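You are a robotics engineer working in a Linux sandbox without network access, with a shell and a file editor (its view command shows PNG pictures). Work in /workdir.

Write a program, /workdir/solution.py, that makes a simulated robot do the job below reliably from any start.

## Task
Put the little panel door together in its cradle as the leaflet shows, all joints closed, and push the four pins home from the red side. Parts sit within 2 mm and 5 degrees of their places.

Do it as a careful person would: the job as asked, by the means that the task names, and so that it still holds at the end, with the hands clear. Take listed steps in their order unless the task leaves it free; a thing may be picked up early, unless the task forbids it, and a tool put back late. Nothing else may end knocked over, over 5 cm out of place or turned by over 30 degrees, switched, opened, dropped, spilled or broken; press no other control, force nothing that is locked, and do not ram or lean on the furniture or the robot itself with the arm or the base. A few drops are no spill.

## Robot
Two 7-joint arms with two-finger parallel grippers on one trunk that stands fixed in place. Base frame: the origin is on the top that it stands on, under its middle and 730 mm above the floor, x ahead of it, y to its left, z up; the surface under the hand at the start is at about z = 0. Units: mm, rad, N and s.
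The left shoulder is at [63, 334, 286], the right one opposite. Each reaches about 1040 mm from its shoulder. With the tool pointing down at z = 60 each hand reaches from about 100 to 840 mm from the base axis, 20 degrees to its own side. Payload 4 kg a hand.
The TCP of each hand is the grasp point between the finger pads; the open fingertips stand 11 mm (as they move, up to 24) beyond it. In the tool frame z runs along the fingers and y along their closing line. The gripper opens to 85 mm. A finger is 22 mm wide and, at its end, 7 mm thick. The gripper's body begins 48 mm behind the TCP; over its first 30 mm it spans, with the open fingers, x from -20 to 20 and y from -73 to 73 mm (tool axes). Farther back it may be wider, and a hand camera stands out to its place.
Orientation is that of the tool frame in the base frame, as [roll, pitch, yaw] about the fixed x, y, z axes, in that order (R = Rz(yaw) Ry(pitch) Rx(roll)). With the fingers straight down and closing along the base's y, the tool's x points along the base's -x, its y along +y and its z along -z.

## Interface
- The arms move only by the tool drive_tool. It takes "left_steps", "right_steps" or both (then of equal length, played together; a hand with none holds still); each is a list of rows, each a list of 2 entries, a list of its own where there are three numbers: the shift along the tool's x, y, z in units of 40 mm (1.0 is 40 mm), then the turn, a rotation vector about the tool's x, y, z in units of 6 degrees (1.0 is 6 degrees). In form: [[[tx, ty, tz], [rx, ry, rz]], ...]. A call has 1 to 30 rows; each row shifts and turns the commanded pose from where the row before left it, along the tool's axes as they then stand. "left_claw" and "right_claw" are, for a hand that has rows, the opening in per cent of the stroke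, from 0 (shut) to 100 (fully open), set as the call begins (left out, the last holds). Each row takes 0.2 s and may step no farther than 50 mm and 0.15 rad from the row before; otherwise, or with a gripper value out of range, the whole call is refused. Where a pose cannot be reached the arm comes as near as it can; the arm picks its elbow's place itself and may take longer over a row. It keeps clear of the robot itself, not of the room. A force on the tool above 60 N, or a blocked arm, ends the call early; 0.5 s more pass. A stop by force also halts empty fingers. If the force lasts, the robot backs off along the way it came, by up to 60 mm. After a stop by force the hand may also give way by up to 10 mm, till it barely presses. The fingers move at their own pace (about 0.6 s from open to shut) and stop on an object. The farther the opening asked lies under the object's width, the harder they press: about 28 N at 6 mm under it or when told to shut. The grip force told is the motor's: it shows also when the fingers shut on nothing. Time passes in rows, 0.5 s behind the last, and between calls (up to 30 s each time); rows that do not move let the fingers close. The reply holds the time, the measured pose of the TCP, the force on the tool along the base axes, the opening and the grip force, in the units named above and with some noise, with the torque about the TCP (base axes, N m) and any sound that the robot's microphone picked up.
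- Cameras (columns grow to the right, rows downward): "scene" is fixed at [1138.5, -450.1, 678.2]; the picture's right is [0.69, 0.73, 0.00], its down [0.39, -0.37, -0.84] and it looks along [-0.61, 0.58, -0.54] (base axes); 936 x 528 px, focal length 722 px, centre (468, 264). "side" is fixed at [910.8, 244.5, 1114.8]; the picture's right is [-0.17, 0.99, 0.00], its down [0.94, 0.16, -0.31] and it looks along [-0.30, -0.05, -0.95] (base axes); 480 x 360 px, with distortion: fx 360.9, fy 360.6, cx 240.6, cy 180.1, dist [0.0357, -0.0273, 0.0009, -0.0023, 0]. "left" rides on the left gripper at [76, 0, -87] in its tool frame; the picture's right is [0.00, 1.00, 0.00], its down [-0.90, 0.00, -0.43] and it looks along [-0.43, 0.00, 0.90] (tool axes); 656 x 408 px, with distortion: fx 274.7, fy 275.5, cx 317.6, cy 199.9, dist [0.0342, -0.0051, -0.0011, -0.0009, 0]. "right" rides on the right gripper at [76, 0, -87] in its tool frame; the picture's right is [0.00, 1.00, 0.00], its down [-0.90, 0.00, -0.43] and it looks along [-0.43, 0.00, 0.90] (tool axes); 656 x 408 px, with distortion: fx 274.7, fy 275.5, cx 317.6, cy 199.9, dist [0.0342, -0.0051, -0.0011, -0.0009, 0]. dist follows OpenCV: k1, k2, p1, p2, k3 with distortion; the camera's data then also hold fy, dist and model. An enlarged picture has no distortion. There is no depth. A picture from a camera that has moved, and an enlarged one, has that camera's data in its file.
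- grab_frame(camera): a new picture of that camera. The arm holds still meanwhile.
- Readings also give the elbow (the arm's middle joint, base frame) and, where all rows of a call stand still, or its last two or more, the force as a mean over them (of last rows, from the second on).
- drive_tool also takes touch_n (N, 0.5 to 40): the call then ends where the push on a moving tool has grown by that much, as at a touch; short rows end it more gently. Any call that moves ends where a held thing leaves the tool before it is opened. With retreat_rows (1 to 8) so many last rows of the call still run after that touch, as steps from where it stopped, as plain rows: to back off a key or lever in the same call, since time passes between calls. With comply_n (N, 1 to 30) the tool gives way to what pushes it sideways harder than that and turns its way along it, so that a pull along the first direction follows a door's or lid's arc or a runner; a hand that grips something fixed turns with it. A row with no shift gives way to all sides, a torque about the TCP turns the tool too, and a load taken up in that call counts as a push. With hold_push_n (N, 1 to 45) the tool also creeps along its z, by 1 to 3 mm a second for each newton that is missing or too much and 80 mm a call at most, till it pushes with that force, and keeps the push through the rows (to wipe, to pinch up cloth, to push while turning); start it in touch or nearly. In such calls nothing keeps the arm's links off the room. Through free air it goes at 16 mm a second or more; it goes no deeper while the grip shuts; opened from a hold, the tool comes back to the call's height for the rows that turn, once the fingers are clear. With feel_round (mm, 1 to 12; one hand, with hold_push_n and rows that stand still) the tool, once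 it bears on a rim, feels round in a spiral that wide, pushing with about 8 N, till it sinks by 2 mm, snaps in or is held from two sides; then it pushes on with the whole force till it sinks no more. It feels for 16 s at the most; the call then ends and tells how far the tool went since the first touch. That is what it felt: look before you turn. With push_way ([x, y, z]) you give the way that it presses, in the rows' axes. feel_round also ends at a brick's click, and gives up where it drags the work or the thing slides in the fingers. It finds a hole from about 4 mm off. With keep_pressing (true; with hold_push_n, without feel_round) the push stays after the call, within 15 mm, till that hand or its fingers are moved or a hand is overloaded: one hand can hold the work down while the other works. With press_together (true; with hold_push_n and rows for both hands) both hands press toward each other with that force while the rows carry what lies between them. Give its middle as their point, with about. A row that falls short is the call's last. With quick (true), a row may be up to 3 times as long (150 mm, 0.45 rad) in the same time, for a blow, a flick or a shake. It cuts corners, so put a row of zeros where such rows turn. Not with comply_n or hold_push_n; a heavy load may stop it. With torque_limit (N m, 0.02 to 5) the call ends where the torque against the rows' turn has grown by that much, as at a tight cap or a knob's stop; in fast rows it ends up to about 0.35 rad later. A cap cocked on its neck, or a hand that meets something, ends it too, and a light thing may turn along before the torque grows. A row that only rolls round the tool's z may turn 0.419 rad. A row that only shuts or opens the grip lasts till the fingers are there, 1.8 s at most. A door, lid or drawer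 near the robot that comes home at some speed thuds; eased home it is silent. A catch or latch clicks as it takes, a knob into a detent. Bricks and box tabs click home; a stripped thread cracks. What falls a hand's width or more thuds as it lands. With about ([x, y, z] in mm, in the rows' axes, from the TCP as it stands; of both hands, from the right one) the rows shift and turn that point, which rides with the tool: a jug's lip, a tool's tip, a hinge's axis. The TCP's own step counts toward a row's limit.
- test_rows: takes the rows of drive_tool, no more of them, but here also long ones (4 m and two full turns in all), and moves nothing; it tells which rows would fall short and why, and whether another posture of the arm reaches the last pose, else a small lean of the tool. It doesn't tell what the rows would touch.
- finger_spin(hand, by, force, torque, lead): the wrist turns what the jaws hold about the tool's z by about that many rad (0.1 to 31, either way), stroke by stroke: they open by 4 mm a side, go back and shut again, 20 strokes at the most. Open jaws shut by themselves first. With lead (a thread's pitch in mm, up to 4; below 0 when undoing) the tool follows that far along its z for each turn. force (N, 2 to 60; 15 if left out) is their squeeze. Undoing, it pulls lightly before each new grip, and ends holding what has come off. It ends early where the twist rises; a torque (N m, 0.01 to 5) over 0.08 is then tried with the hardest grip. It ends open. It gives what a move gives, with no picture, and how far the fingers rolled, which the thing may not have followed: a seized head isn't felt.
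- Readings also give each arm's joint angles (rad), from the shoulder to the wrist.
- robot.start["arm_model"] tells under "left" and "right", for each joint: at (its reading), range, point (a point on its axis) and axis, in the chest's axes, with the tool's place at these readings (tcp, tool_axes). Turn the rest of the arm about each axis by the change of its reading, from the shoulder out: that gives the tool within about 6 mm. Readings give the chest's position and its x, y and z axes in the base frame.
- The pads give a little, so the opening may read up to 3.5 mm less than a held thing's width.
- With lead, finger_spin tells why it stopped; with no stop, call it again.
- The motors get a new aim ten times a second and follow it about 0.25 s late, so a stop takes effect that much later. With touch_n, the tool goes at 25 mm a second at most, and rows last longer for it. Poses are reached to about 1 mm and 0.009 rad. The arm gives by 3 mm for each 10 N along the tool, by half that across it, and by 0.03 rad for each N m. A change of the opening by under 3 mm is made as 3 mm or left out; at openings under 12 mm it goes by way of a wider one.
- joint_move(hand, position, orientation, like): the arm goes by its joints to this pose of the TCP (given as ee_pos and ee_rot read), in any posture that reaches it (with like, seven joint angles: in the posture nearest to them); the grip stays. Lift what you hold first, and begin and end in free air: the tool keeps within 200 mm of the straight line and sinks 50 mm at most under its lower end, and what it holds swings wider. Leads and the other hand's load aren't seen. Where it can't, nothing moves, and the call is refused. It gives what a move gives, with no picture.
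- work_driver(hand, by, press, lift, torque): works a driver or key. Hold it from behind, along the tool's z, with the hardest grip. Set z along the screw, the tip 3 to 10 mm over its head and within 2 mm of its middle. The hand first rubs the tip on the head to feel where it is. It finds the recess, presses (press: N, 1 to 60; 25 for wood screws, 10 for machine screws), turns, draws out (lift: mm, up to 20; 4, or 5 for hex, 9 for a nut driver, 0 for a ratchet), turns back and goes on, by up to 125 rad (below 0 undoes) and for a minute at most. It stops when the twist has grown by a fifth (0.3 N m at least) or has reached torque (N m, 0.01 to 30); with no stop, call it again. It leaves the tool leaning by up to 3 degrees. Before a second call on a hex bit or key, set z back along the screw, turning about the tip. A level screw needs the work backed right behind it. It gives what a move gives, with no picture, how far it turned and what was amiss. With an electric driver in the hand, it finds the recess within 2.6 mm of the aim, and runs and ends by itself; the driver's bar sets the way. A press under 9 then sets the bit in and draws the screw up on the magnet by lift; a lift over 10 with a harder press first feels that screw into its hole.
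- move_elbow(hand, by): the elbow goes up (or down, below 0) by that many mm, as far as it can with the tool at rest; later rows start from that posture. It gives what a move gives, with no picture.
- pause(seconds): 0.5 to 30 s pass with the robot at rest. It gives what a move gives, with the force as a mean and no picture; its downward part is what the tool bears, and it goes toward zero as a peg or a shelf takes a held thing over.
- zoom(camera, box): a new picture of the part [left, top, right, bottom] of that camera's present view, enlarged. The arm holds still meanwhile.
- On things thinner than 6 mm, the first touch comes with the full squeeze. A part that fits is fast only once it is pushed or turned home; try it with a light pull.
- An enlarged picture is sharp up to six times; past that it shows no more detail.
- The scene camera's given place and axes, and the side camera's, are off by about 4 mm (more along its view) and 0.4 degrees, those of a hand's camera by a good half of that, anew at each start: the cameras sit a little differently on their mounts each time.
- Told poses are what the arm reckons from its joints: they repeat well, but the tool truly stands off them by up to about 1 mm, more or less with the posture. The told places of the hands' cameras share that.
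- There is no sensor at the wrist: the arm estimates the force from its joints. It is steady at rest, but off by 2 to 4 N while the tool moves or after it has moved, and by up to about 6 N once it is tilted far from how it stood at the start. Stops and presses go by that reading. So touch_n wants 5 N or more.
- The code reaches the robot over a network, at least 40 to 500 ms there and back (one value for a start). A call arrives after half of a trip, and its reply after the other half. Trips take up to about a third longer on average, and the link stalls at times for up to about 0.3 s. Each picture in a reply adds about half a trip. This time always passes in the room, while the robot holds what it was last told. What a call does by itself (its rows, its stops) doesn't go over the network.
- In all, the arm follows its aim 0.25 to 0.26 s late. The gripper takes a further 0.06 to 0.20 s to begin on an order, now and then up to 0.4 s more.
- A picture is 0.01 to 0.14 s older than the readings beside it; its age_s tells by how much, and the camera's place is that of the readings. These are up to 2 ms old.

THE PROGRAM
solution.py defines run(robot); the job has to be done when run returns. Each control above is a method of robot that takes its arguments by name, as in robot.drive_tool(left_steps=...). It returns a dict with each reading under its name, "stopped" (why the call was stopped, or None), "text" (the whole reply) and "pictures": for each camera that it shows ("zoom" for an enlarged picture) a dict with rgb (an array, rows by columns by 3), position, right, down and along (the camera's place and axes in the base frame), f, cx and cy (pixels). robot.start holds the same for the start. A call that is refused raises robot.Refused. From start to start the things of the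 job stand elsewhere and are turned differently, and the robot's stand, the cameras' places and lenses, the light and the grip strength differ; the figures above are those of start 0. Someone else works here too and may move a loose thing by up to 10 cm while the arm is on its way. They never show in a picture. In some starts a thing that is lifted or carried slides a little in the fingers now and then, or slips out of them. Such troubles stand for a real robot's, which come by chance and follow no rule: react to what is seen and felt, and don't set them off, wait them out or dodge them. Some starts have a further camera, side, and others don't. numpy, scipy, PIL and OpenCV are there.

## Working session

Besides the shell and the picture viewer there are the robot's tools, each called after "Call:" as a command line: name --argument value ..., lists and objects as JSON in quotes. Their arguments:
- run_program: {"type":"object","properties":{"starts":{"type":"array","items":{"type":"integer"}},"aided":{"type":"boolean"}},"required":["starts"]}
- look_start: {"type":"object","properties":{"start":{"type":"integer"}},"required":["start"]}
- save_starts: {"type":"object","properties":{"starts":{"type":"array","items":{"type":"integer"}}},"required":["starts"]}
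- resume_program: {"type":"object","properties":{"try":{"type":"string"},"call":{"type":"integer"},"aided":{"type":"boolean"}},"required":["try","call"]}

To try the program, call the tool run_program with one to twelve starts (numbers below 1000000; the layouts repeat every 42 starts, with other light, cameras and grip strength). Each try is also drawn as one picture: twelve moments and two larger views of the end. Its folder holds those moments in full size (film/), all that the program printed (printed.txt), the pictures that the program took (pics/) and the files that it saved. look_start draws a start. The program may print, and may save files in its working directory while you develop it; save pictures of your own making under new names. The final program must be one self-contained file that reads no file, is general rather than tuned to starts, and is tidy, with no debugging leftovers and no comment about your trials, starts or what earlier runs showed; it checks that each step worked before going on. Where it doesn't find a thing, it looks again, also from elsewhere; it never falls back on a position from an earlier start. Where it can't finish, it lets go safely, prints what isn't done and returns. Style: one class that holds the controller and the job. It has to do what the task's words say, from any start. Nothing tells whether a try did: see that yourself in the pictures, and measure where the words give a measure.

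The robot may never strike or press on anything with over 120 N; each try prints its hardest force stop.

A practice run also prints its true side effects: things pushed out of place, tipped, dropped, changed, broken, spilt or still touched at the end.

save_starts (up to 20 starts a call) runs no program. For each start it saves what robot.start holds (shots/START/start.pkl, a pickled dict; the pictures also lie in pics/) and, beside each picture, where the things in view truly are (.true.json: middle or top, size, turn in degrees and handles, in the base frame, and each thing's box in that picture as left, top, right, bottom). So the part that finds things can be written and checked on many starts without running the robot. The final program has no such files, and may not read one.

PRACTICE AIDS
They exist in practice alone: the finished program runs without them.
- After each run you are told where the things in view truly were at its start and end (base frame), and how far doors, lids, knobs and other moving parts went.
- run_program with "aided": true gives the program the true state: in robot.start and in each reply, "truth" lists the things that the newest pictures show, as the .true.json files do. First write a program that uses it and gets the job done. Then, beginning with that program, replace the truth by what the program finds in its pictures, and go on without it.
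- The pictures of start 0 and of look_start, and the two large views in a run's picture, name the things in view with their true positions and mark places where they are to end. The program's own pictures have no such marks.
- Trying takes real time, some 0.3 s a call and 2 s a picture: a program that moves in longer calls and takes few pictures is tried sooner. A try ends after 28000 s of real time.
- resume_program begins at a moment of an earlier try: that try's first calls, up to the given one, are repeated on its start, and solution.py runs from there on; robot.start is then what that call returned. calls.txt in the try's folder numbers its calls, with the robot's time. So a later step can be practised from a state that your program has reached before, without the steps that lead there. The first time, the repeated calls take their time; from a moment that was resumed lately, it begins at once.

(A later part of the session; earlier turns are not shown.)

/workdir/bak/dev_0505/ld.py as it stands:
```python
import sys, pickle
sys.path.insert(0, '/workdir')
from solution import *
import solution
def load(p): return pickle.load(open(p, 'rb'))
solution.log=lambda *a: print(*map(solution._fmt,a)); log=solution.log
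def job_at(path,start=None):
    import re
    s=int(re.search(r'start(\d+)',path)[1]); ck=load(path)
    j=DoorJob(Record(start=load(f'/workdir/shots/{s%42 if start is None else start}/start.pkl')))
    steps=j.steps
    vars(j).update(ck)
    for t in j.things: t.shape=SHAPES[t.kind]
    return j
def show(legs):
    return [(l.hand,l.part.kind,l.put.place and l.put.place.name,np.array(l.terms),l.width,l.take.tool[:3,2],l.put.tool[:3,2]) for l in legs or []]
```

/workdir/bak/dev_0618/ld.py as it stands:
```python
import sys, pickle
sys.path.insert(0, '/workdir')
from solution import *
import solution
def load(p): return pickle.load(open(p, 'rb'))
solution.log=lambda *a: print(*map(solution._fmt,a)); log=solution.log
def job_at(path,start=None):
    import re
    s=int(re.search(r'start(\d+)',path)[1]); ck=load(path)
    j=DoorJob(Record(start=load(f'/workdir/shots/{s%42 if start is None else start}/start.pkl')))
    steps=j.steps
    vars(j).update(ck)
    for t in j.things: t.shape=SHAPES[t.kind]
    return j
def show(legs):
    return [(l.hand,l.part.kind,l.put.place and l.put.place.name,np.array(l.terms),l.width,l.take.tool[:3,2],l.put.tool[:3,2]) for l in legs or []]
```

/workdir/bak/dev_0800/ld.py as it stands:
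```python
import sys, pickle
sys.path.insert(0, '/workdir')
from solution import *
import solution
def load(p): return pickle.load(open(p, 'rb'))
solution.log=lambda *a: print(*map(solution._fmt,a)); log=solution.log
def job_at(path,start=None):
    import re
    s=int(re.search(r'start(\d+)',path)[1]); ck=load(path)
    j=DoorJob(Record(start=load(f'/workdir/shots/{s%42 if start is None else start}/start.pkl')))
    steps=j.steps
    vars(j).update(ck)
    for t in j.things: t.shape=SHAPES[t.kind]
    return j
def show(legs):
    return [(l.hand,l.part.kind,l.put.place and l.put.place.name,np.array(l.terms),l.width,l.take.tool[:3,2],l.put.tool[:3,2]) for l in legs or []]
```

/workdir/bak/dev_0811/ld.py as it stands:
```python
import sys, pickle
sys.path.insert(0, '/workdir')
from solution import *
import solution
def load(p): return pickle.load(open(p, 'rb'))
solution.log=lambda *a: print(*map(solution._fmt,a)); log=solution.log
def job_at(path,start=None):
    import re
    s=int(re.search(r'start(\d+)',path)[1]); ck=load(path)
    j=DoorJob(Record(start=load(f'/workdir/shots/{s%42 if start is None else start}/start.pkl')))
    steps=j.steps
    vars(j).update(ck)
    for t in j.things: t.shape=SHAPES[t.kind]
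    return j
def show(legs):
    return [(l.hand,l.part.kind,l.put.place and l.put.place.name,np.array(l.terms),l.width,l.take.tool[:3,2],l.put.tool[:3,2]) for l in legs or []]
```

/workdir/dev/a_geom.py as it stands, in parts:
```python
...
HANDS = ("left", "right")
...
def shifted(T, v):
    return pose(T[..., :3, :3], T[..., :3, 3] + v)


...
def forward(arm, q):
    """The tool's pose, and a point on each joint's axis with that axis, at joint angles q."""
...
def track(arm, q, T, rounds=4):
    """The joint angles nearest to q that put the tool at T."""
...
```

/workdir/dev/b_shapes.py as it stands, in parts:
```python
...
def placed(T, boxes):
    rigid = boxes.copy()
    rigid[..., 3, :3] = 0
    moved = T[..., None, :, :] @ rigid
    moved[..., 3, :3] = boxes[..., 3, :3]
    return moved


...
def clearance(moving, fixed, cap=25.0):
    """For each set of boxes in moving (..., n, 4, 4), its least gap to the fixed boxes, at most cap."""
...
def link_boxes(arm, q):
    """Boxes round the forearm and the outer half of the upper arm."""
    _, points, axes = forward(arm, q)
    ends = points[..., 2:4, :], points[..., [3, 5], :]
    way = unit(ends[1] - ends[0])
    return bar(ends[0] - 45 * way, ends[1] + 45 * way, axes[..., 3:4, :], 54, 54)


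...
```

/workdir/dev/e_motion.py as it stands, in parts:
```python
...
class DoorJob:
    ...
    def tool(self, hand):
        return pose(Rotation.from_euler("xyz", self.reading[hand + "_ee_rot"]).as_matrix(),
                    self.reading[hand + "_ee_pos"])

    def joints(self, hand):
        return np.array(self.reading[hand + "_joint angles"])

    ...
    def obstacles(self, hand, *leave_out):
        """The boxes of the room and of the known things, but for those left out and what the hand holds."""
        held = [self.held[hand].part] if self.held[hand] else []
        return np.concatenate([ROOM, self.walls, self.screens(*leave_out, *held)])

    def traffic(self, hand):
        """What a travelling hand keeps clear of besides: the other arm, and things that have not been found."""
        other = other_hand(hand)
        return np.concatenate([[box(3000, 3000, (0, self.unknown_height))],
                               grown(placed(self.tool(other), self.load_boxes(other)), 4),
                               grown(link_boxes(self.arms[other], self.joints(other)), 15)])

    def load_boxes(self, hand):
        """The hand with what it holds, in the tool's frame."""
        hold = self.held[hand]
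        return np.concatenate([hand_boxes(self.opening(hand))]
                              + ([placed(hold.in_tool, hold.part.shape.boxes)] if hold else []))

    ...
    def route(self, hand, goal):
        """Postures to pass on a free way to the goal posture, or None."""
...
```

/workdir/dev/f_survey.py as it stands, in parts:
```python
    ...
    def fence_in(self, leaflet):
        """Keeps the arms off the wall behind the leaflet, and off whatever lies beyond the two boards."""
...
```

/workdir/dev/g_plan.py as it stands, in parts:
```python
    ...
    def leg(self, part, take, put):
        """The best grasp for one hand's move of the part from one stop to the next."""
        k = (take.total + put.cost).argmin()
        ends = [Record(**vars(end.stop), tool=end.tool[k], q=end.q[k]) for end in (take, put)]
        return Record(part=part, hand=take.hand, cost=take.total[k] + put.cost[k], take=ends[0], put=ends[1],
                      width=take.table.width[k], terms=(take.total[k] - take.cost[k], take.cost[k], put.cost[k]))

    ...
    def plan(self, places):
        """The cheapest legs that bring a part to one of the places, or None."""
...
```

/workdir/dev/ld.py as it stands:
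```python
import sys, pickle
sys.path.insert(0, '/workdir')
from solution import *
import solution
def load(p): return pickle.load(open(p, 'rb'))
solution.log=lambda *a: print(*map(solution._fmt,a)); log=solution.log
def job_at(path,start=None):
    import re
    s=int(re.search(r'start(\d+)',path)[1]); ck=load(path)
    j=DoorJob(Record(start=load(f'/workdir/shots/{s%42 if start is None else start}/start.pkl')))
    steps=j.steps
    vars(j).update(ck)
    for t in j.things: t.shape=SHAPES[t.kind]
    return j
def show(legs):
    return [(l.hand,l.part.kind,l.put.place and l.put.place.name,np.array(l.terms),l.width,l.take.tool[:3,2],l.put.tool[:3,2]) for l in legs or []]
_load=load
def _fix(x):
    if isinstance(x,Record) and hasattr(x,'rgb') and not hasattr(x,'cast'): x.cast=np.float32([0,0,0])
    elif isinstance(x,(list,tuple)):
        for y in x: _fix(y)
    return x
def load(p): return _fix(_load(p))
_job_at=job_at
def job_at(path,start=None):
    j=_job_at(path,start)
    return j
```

```bash
cd /workdir/dev && cat > rt.py <<'EOF'
from ld import *
import time
j=job_at('/workdir/runs/032_start44/ck_%s.pkl'%sys.argv[1]); j.fence_in(next(t for t in j.things if t.kind=='leaflet'))
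print(j.held['left'] and j.held['left'].part.kind, j.tool('left')[:3,3], j.joints('left'), j.tool('right')[:3,3])
j.failed={h:[] for h in HANDS}
legs=j.plan([p for p in j.steps[1] if not p.part]); print(show(legs)); leg=legs[0]; hand=leg.hand; arm=j.arms[hand]
goal=track(arm,leg.put.q,shifted(leg.put.tool,leg.put.out)); print(goal)
q=np.array([j.joints(hand),goal]); T=forward(arm,q)[0]; load=j.load_boxes(hand)
for b in (placed(T,load),link_boxes(arm,q)): print([clearance(b,f) for f in (j.obstacles(hand),j.traffic(hand))])
t0=time.time(); print(j.route(hand,goal),time.time()-t0)
solution.SAG=0.0
t0=time.time(); print(j.route(hand,goal),time.time()-t0)
EOF
ls ../runs/032_start44/ck_*; python3 rt.py 168; python3 rt.py 240
```

```text
../runs/032_start44/ck_115.pkl
../runs/032_start44/ck_155.pkl
../runs/032_start44/ck_168.pkl
../runs/032_start44/ck_226.pkl
../runs/032_start44/ck_240.pkl
../runs/032_start44/ck_292.pkl
../runs/032_start44/ck_323.pkl
../runs/032_start44/ck_338.pkl
../runs/032_start44/ck_369.pkl
../runs/032_start44/ck_405.pkl
../runs/032_start44/ck_442.pkl
../runs/032_start44/ck_506.pkl
../runs/032_start44/ck_565.pkl
../runs/032_start44/ck_588.pkl
../runs/032_start44/ck_670.pkl
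../runs/032_start44/ck_70.pkl
end rail [622.2 192.6  94.5] [ 0.37  0.68  0.06  2.13 -0.35 -0.45  0.11] [ 400.4 -589.8  419.9]
[('left', 'end rail', 'second end rail', array([0., 0., 0.]), 36.0, array([ 0.7 , -0.05, -0.71]), array([ 0.68,  0.21, -0.71]))]
[ 1.17  0.75 -0.02  1.46  0.94  1.09  1.13]
[array([14.38, 25.  ]), array([20.85, 25.  ])]
[array([25., 25.]), array([25., 25.])]
None 2.0021235942840576
None 1.869163990020752
end rail [446.2 382.6  85.2] [-0.49  0.59  0.09  2.11 -0.94  0.75  2.46] [ 400.4 -589.8  419.9]
[('left', 'end rail', None, array([0.  , 0.  , 0.64]), 36.0, array([ 0.23, -0.46, -0.86]), array([ 0.33,  0.37, -0.87])), ('right', 'end rail', 'first end rail', array([1.44, 1.41, 0.  ]), 36.0, array([ 0.57,  0.65, -0.5 ]), array([ 0.48,  0.15, -0.87]))]
[ 0.41  0.59 -0.07  1.87  0.86  0.74 -1.98]
[array([ 8.45, 25.  ]), array([ 7.84, 25.  ])]
[array([25., 25.]), array([25., 25.])]
None 1.847245216369629
None 1.6893913745880127
```

```bash
cd /workdir && ls && wc -l dev/*.py && cat build.sh && cat dev/rt.py
```

```text
bak
build.sh
dev
lst.py
lst2.py
mont.py
pics
resume.txt
runs
shots
solution.py
start0
   169 dev/a_geom.py
   289 dev/b_shapes.py
    60 dev/base.py
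   257 dev/c_vision.py
    30 dev/col.py
    19 dev/col2.py
   403 dev/d_find.py
   122 dev/d_grasp.py
    31 dev/e1.py
   259 dev/e_motion.py
   193 dev/f_survey.py
    15 dev/fo.py
    10 dev/fo2.py
   185 dev/g_plan.py
    16 dev/gh.py
    22 dev/gr.py
    25 dev/gr2.py
    46 dev/gr3.py
   638 dev/h_job.py
    20 dev/ih.py
    11 dev/k.py
    27 dev/ld.py
    23 dev/lf.py
    14 dev/lf2.py
    12 dev/lf3.py
    27 dev/lm.py
    15 dev/lm2.py
    30 dev/lw.py
    31 dev/lw2.py
   119 dev/m.py
    14 dev/m1.py
     8 dev/m2.py
    18 dev/m3.py
    16 dev/m4.py
   182 dev/old_g_job.py
    25 dev/p1.py
    15 dev/pn.py
    15 dev/pn2.py
    17 dev/r25.py
    16 dev/rg.py
    12 dev/rt.py
    15 dev/sheet.py
    22 dev/st1.py
    10 dev/t1.py
    13 dev/top.py
    40 dev/tri.py
     3 dev/v1.py
     7 dev/v2.py
     8 dev/v3.py
     9 dev/v4.py
    15 dev/v5.py
    18 dev/v6.py
    18 dev/v7.py
    16 dev/w1.py
     5 dev/w2.py
     6 dev/w3.py
    14 dev/w4.py
    12 dev/w5.py
    17 dev/w6.py
     5 dev/w7.py
    82 dev/y_debug.py
    48 dev/z_collect.py
     4 dev/z_run.py
     6 dev/z_scoop.py
  3849 total
#!/bin/bash
cd /workdir/dev && cat a_geom.py b_shapes.py c_vision.py d_find.py d_grasp.py e_motion.py f_survey.py g_plan.py h_job.py y_debug.py ${1:-z_run.py} > ../solution.py && cd .. && python3 -c "
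import time; t=time.time(); import solution; print('import %.1fs'%(time.time()-t), {k:len(v.G) for k,v in solution.GRASPS.items()})"
from ld import *
import time
j=job_at('/workdir/runs/032_start44/ck_%s.pkl'%sys.argv[1]); j.fence_in(next(t for t in j.things if t.kind=='leaflet'))
print(j.held['left'] and j.held['left'].part.kind, j.tool('left')[:3,3], j.joints('left'), j.tool('right')[:3,3])
j.failed={h:[] for h in HANDS}
legs=j.plan([p for p in j.steps[1] if not p.part]); print(show(legs)); leg=legs[0]; hand=leg.hand; arm=j.arms[hand]
goal=track(arm,leg.put.q,shifted(leg.put.tool,leg.put.out)); print(goal)
q=np.array([j.joints(hand),goal]); T=forward(arm,q)[0]; load=j.load_boxes(hand)
for b in (placed(T,load),link_boxes(arm,q)): print([clearance(b,f) for f in (j.obstacles(hand),j.traffic(hand))])
t0=time.time(); print(j.route(hand,goal),time.time()-t0)
solution.SAG=0.0
t0=time.time(); print(j.route(hand,goal),time.time()-t0)
```

```bash
cd /workdir && cat dev/e_motion.py
```

```text
# ---------------------------------------------------------------- the controller and the job

BACK = 100.0    # how far behind a grasp the open hand starts and ends
HOVER = 30.0    # how far short of its way in a carried part arrives
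SAG = 25.0    # how far a part may slide down between the pads
STROKE = 10.0    # how far the door's top may be made to lean
SLIDE = 25.0    # how far pushes that miss may slide the cradle in all
ROOMS = 0.8, -1.5    # the least room round the hand that a plan may leave, and as a last resort
LYING, UPRIGHT, TALLEST = 45.0, 175.0, 265.0    # how high things may stand that have not been found


def other_hand(hand):
    return HANDS[hand == "left"]


class Stuck(Exception):
    """The job cannot go on."""


class DoorJob:
    SWIVELS = np.array([0, 0.25, -0.25, 0.5, -0.5, 0.8, -0.8])

    def __init__(self, robot):
        self.robot = robot
        self.reading = start = robot.start
        chest = pose(np.array(start["chest axes"]).T, start["chest position"])
        self.arms = {hand: arm_from_model(start["arm_model"][hand], chest) for hand in HANDS}
        self.lens = start["pictures"]
        self.mount = {hand: inverse(self.tool(hand)) @ camera_pose(self.lens[hand]) for hand in HANDS}
        self.mount_fix, self.registered = {camera: pose() for camera in self.lens}, False
        self.casts = {camera: [cast_of(picture)] for camera, picture in self.lens.items()}
        self.held = {hand: None for hand in HANDS}
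        self.things, self.cradle, self.boards = [], None, ()
        self.steps, self.doubts, self.reviewed, self.slid = job_steps(), 0, False, 0.0
        self.failed, self.least_room = {hand: [] for hand in HANDS}, ROOMS[0]
        self.unknown_height = TALLEST
        self.walls = np.array([wall(0 * X, -X, 50)] + [wall(0 * X, unit((-1, s, 0)), 305) for s in (-1, 1)])

    # ------------------------------------------------------------ readings

    def tool(self, hand):
        return pose(Rotation.from_euler("xyz", self.reading[hand + "_ee_rot"]).as_matrix(),
                    self.reading[hand + "_ee_pos"])

    def joints(self, hand):
        return np.array(self.reading[hand + "_joint angles"])

    def opening(self, hand):
        return float(np.clip(self.reading[hand + "_opening"], 0, 85))

    def force(self, hand):
        return np.array(self.reading[hand + "_ft_force"])

    def note(self, reading):
        """Takes in a reply and moves what the hands hold along with them."""
        self.reading = reading
        for hand, hold in self.held.items():
            if hold:
                hold.part.T = trued(self.tool(hand) @ hold.in_tool)
        return reading

    # ------------------------------------------------------------ moving

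    def drive(self, hand, poses, opening=None, start=None, **options):
        """Drives through the poses, one row each; tells whether all rows ran."""
        poses = [self.tool(hand) if start is None else start, *poses]
        steps = [inverse(A) @ B for A, B in zip(poses, poses[1:])]
        rows = [[list(step[:3, 3] / 40), list(turn_of(step[:3, :3]) / (6 * DEG))] for step in steps]
        if opening is not None:
            options[hand + "_claw"] = float(np.clip(opening / 0.85, 0, 100))
        for first in range(0, len(rows), 30):
            if self.note(self.robot.drive_tool(**{hand + "_steps": rows[first:first + 30]}, **options))["stopped"]:
                return False
        return True

    def move(self, hand, T, speed=30.0, **options):
        """Moves straight to T, easing in and out, by at most speed mm a row."""
        start = self.tool(hand)
        distance, angle = apart(start, T)
        rows = int(np.ceil(1.4 * max(distance / speed, angle / (speed * 0.004), 0.5)))
        share = np.arange(1, rows + 1) / rows
        return self.drive(hand, between(start, T, share - np.sin(2 * np.pi * share) * 0.06), **options)

    def set_opening(self, hand, opening):
        self.drive(hand, [self.tool(hand)], opening)

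    def obstacles(self, hand, *leave_out):
        """The boxes of the room and of the known things, but for those left out and what the hand holds."""
        held = [self.held[hand].part] if self.held[hand] else []
        return np.concatenate([ROOM, self.walls, self.screens(*leave_out, *held)])

    def traffic(self, hand):
        """What a travelling hand keeps clear of besides: the other arm, and things that have not been found."""
        other = other_hand(hand)
        return np.concatenate([[box(3000, 3000, (0, self.unknown_height))],
                               grown(placed(self.tool(other), self.load_boxes(other)), 4),
                               grown(link_boxes(self.arms[other], self.joints(other)), 15)])

    def load_boxes(self, hand):
        """The hand with what it holds, in the tool's frame."""
        hold = self.held[hand]
        return np.concatenate([hand_boxes(self.opening(hand))]
                              + ([placed(hold.in_tool, hold.part.shape.boxes)] if hold else []))

    def reach(self, hand, stations, fixed, near=None):
        """For runs of tool poses (n, stations, 4, 4), the best posture at the first and its cost."""
        arm = self.arms[hand]
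        q, room = postures(arm, stations[:, :, None], self.SWIVELS)
        room = np.where(np.abs(q - q[:, :1]).max((1, 3)) < 1.3, room.min(1), -1)
        cost = np.where(room > 0.1, 6 * np.maximum(0.4 - room, 0) + 0.8 * self.SWIVELS ** 2, np.inf)
        if near is not None:
            cost += 0.25 * np.abs(q[:, 0] - near).max(-1)
        i, j = np.nonzero(np.isfinite(cost))
        if len(i):
            gap = clearance(link_boxes(arm, q[i, :, j]), fixed, 40).min(-1)
            cost[i, j] += np.where(gap > 5, (40 - gap) / 40, np.inf)
        best = cost.argmin(1)
        each = np.arange(len(best))
        return q[each, 0, best], cost[each, best]

    def off_table(self, points):
        """How far the points lie outside the strip of table that the two boards span."""
        start, end = (board.T[:2, 3] for board in self.boards)
        along = np.clip((points[..., :2] - start) @ (end - start) / np.sum((end - start) ** 2), 0, 1)
        return np.maximum(np.linalg.norm(points[..., :2] - start - along[..., None] * (end - start), axis=-1) - 120, 0)

    def route(self, hand, goal):
        """Postures to pass on a free way to the goal posture, or None."""
        arm, load, groups = self.arms[hand], self.load_boxes(hand), (self.obstacles(hand), self.traffic(hand))
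        start, rng = self.joints(hand), np.random.default_rng(0)

        def gaps(q, sag=SAG):
            T = forward(arm, q)[0]
            pairs = list(product((placed(T, load), link_boxes(arm, q)), groups))
            if self.held[hand] and sag:
                pairs.append((placed(shifted(T, -sag * Z), load[len(hand_boxes(0)):]), groups[0]))
            return np.stack([clearance(boxes, fixed) for boxes, fixed in pairs], -1)

        def free(a, b, margin, sag):
            q = np.linspace(a, b, 3 + int(np.abs(b - a) @ (45, 45, 35, 35, 25, 25, 8)))
            gap, T = gaps(q, sag), forward(arm, q)[0]
            way = np.r_[0, np.cumsum(np.linalg.norm(np.diff(apply(T, 100 * np.eye(3)), axis=0), axis=-1).max(-1))][:, None]
            wanted = np.minimum(gap[0] + margin / 360 * way, gap[-1] + margin / 360 * (way[-1] - way)) - 2
            return (gap >= np.minimum(wanted, margin)).all()

        def raised(q):
            T = forward(arm, q)[0]
            return ([track(arm, q, shifted(T, rise * Z)) for rise in (30, 70, 160)]
                    + [q - (0, lift, 0, 0, 0, 0, 0) for lift in (0.1, 0.25, 0.55)]
                    + [np.r_[q[0], 0.1, 0, 1.3, 0, 1.6, q[6]]])

        def lowered(share, rise):
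            q = start + share * (goal - start)
            return track(arm, q, pose(forward(arm, q)[0][:3, :3], (1 - share, share) @ ends + rise * Z))

        def lengths_of(nodes):
            """The length of the leg between each two postures; a load makes high and outlying legs count more."""
            legs, exposure = nodes - nodes[:, None], 0.0
            if self.held[hand]:
                way = forward(arm, nodes[:, None] + np.linspace(0.1, 0.9, 5)[:, None, None, None] * legs)[0][..., :3, 3]
                exposure = np.mean(np.maximum(way[..., 2] - ends[:, 2].max(), 0) / 100 + self.off_table(way) / 50, 0)
            return np.abs(legs).max(-1) * (1 + exposure) + 0.3

        ends = forward(arm, [start, goal])[0][:, :3, 3]
        if lengths_of(np.array([start, goal]))[0, 1] < np.abs(goal - start).max() + 0.6 and free(start, goal, 18, SAG):
            return [goal]
        nodes = raised(start) + raised(goal)
        if self.held[hand]:
            nodes += [lowered(share, rise) for share in (0.25, 0.5, 0.75) for rise in (0, 60, 130)]
        nodes = np.r_[nodes, rng.choice(nodes, 50) + rng.normal(size=(50, 7)) * rng.uniform(0.05, 0.4, (50, 1))]
        inside_limits = ((nodes > arm.limits[:, 0] + 0.05) & (nodes < arm.limits[:, 1] - 0.05)).all(1)
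        nodes = np.r_[[start, goal], nodes[inside_limits & (gaps(nodes) > 18).all(1)][:40]]
        for margin, sag in ((18, SAG), (18, 0), (7, 0)):
            lengths, passed = lengths_of(nodes), set()
            while (toward := dijkstra(lengths, indices=1, return_predecessors=True)[1])[0] >= 0:
                path = [0]
                while path[-1] != 1:
                    path.append(toward[path[-1]])
                for i, j in set(zip(path, path[1:])) - passed:
                    lengths[i, j] = lengths[j, i] = lengths[i, j] * free(nodes[i], nodes[j], margin, sag)
                    passed.add((i, j))
                if lengths[path[:-1], path[1:]].all():
                    return list(nodes[path[1:]])
        return None

    def swing(self, hand, goal):
        """Turns the joints to the goal posture, in legs that each keep near a straight line."""
        arm, start = self.arms[hand], self.joints(hand)
        T = forward(arm, np.linspace(start, goal, 15))[0]
        way = T[:, :3, 3]
        if (np.linalg.norm(way - np.linspace(way[0], way[-1], 15), axis=1).max() < 130
                and way[:, 2].min() > way[[0, -1], 2].min() - 35):
            try:
                return not self.note(self.robot.joint_move(
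                    hand=hand, position=list(way[-1]), like=list(goal),
                    orientation=list(Rotation.from_matrix(T[-1, :3, :3]).as_euler("xyz"))))["stopped"]
            except self.robot.Refused:
                log("refused", hand, start, goal, way[0], way[-1])
                if np.abs(goal - start).max() < 0.7:
                    rows = 2 + int(np.abs(goal - start) @ (30, 30, 25, 25, 15, 15, 12))
                    arrived = self.drive(hand, forward(arm, np.linspace(start, goal, rows)[1:])[0], start=T[0])
                    return arrived and apart(self.tool(hand), T[-1])[0] < 15
        return self.swing(hand, (start + goal) / 2) and self.swing(hand, goal)

    def travel(self, hand, T, q):
        """Brings the tool to T in about the posture q; tells whether it got there."""
        way = self.route(hand, track(self.arms[hand], q, T))
        return way is not None and all(self.swing(hand, goal) for goal in way)

    def travel_to_any(self, hand, poses, penalty=0.0):
        """Travels to whichever of the poses is free and easiest to reach."""
        fixed = np.concatenate([self.obstacles(hand), self.traffic(hand)])
        q, cost = self.reach(hand, poses[:, None], fixed, self.joints(hand))
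        cost += penalty + np.where(clearance(placed(poses, self.load_boxes(hand)), fixed) > 20, 0, np.inf)
        return any(self.travel(hand, poses[i], q[i]) for i in np.argsort(cost)[:4] if np.isfinite(cost[i]))

    def park(self, hand):
        side = 1 if hand == "left" else -1
        poses = pose(pointing_down(np.arange(12) * 30 * DEG), (400, side * 590, 420))
        return apart(self.tool(hand), poses[0])[0] < 30 or self.travel_to_any(hand, poses)

    # ------------------------------------------------------------ looking

    def zoom(self, camera, T, centre, radius):
        """A picture from the camera, which stands at T, enlarged round the ball that is given."""
        lens, p = self.lens[camera], apply(inverse(T), centre)
        size, depth = np.array(lens["rgb"].shape[1::-1], float), max(p[2], 30)
        half = size / 2 * np.clip(2 * lens["f"] * radius / depth / size[1], 1 / 6, 1)
        middle = np.clip(lens["f"] * p[:2] / depth + (lens["cx"], lens["cy"]), half, size - half)
        return self.robot.zoom(camera=camera, box=list(np.r_[middle - half, middle + half]))["pictures"]["zoom"]

    def shoot(self, hand, centre, radius):
        """A view from the hand's camera as it stands."""
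        picture = self.zoom(hand, self.tool(hand) @ self.mount[hand], centre, radius)
        if radius > 185:
            self.casts[hand].append(cast_of(picture))
        other = other_hand(hand)
        robot = [placed(self.tool(hand), finger_boxes(self.opening(hand))),
                 placed(self.tool(other), hand_boxes(self.opening(other)))]
        return view_of(picture, self.mount_fix[hand], np.median(self.casts[hand], 0), np.concatenate(robot))

    def face(self, hand, centre, distance, toward):
        """Takes the camera to about that distance from centre, that way; tells whether it could."""
        poses, penalty = [], []
        for lean, scale in product((1, 0.6), (1, 0.85, 1.2)):
            way = unit(Z + lean * (unit(toward) - Z))
            eye = centre + way * distance * scale
            for pitch, side in ((12, 0), (0, 0), (25, 0), (12, 18), (12, -18)):
                yaw = np.arange(18) * 20 * DEG
                R = frame(-way, pointing_down(yaw)[..., 1]) @ turn((side * DEG, pitch * DEG, 0))
                poses.append(pose(R, eye - R @ self.mount[hand][:3, 3]))
                penalty.append(np.full(18, 3 * (1 - lean) + 3 * abs(scale - 1) + 0.02 * (abs(pitch - 12) + abs(side))))
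        return self.travel_to_any(hand, np.concatenate(poses), np.concatenate(penalty))

    def look(self, hand, centre, radius, distance, toward=Z):
        return self.shoot(hand, centre, radius) if self.face(hand, centre, distance, toward) else None
```

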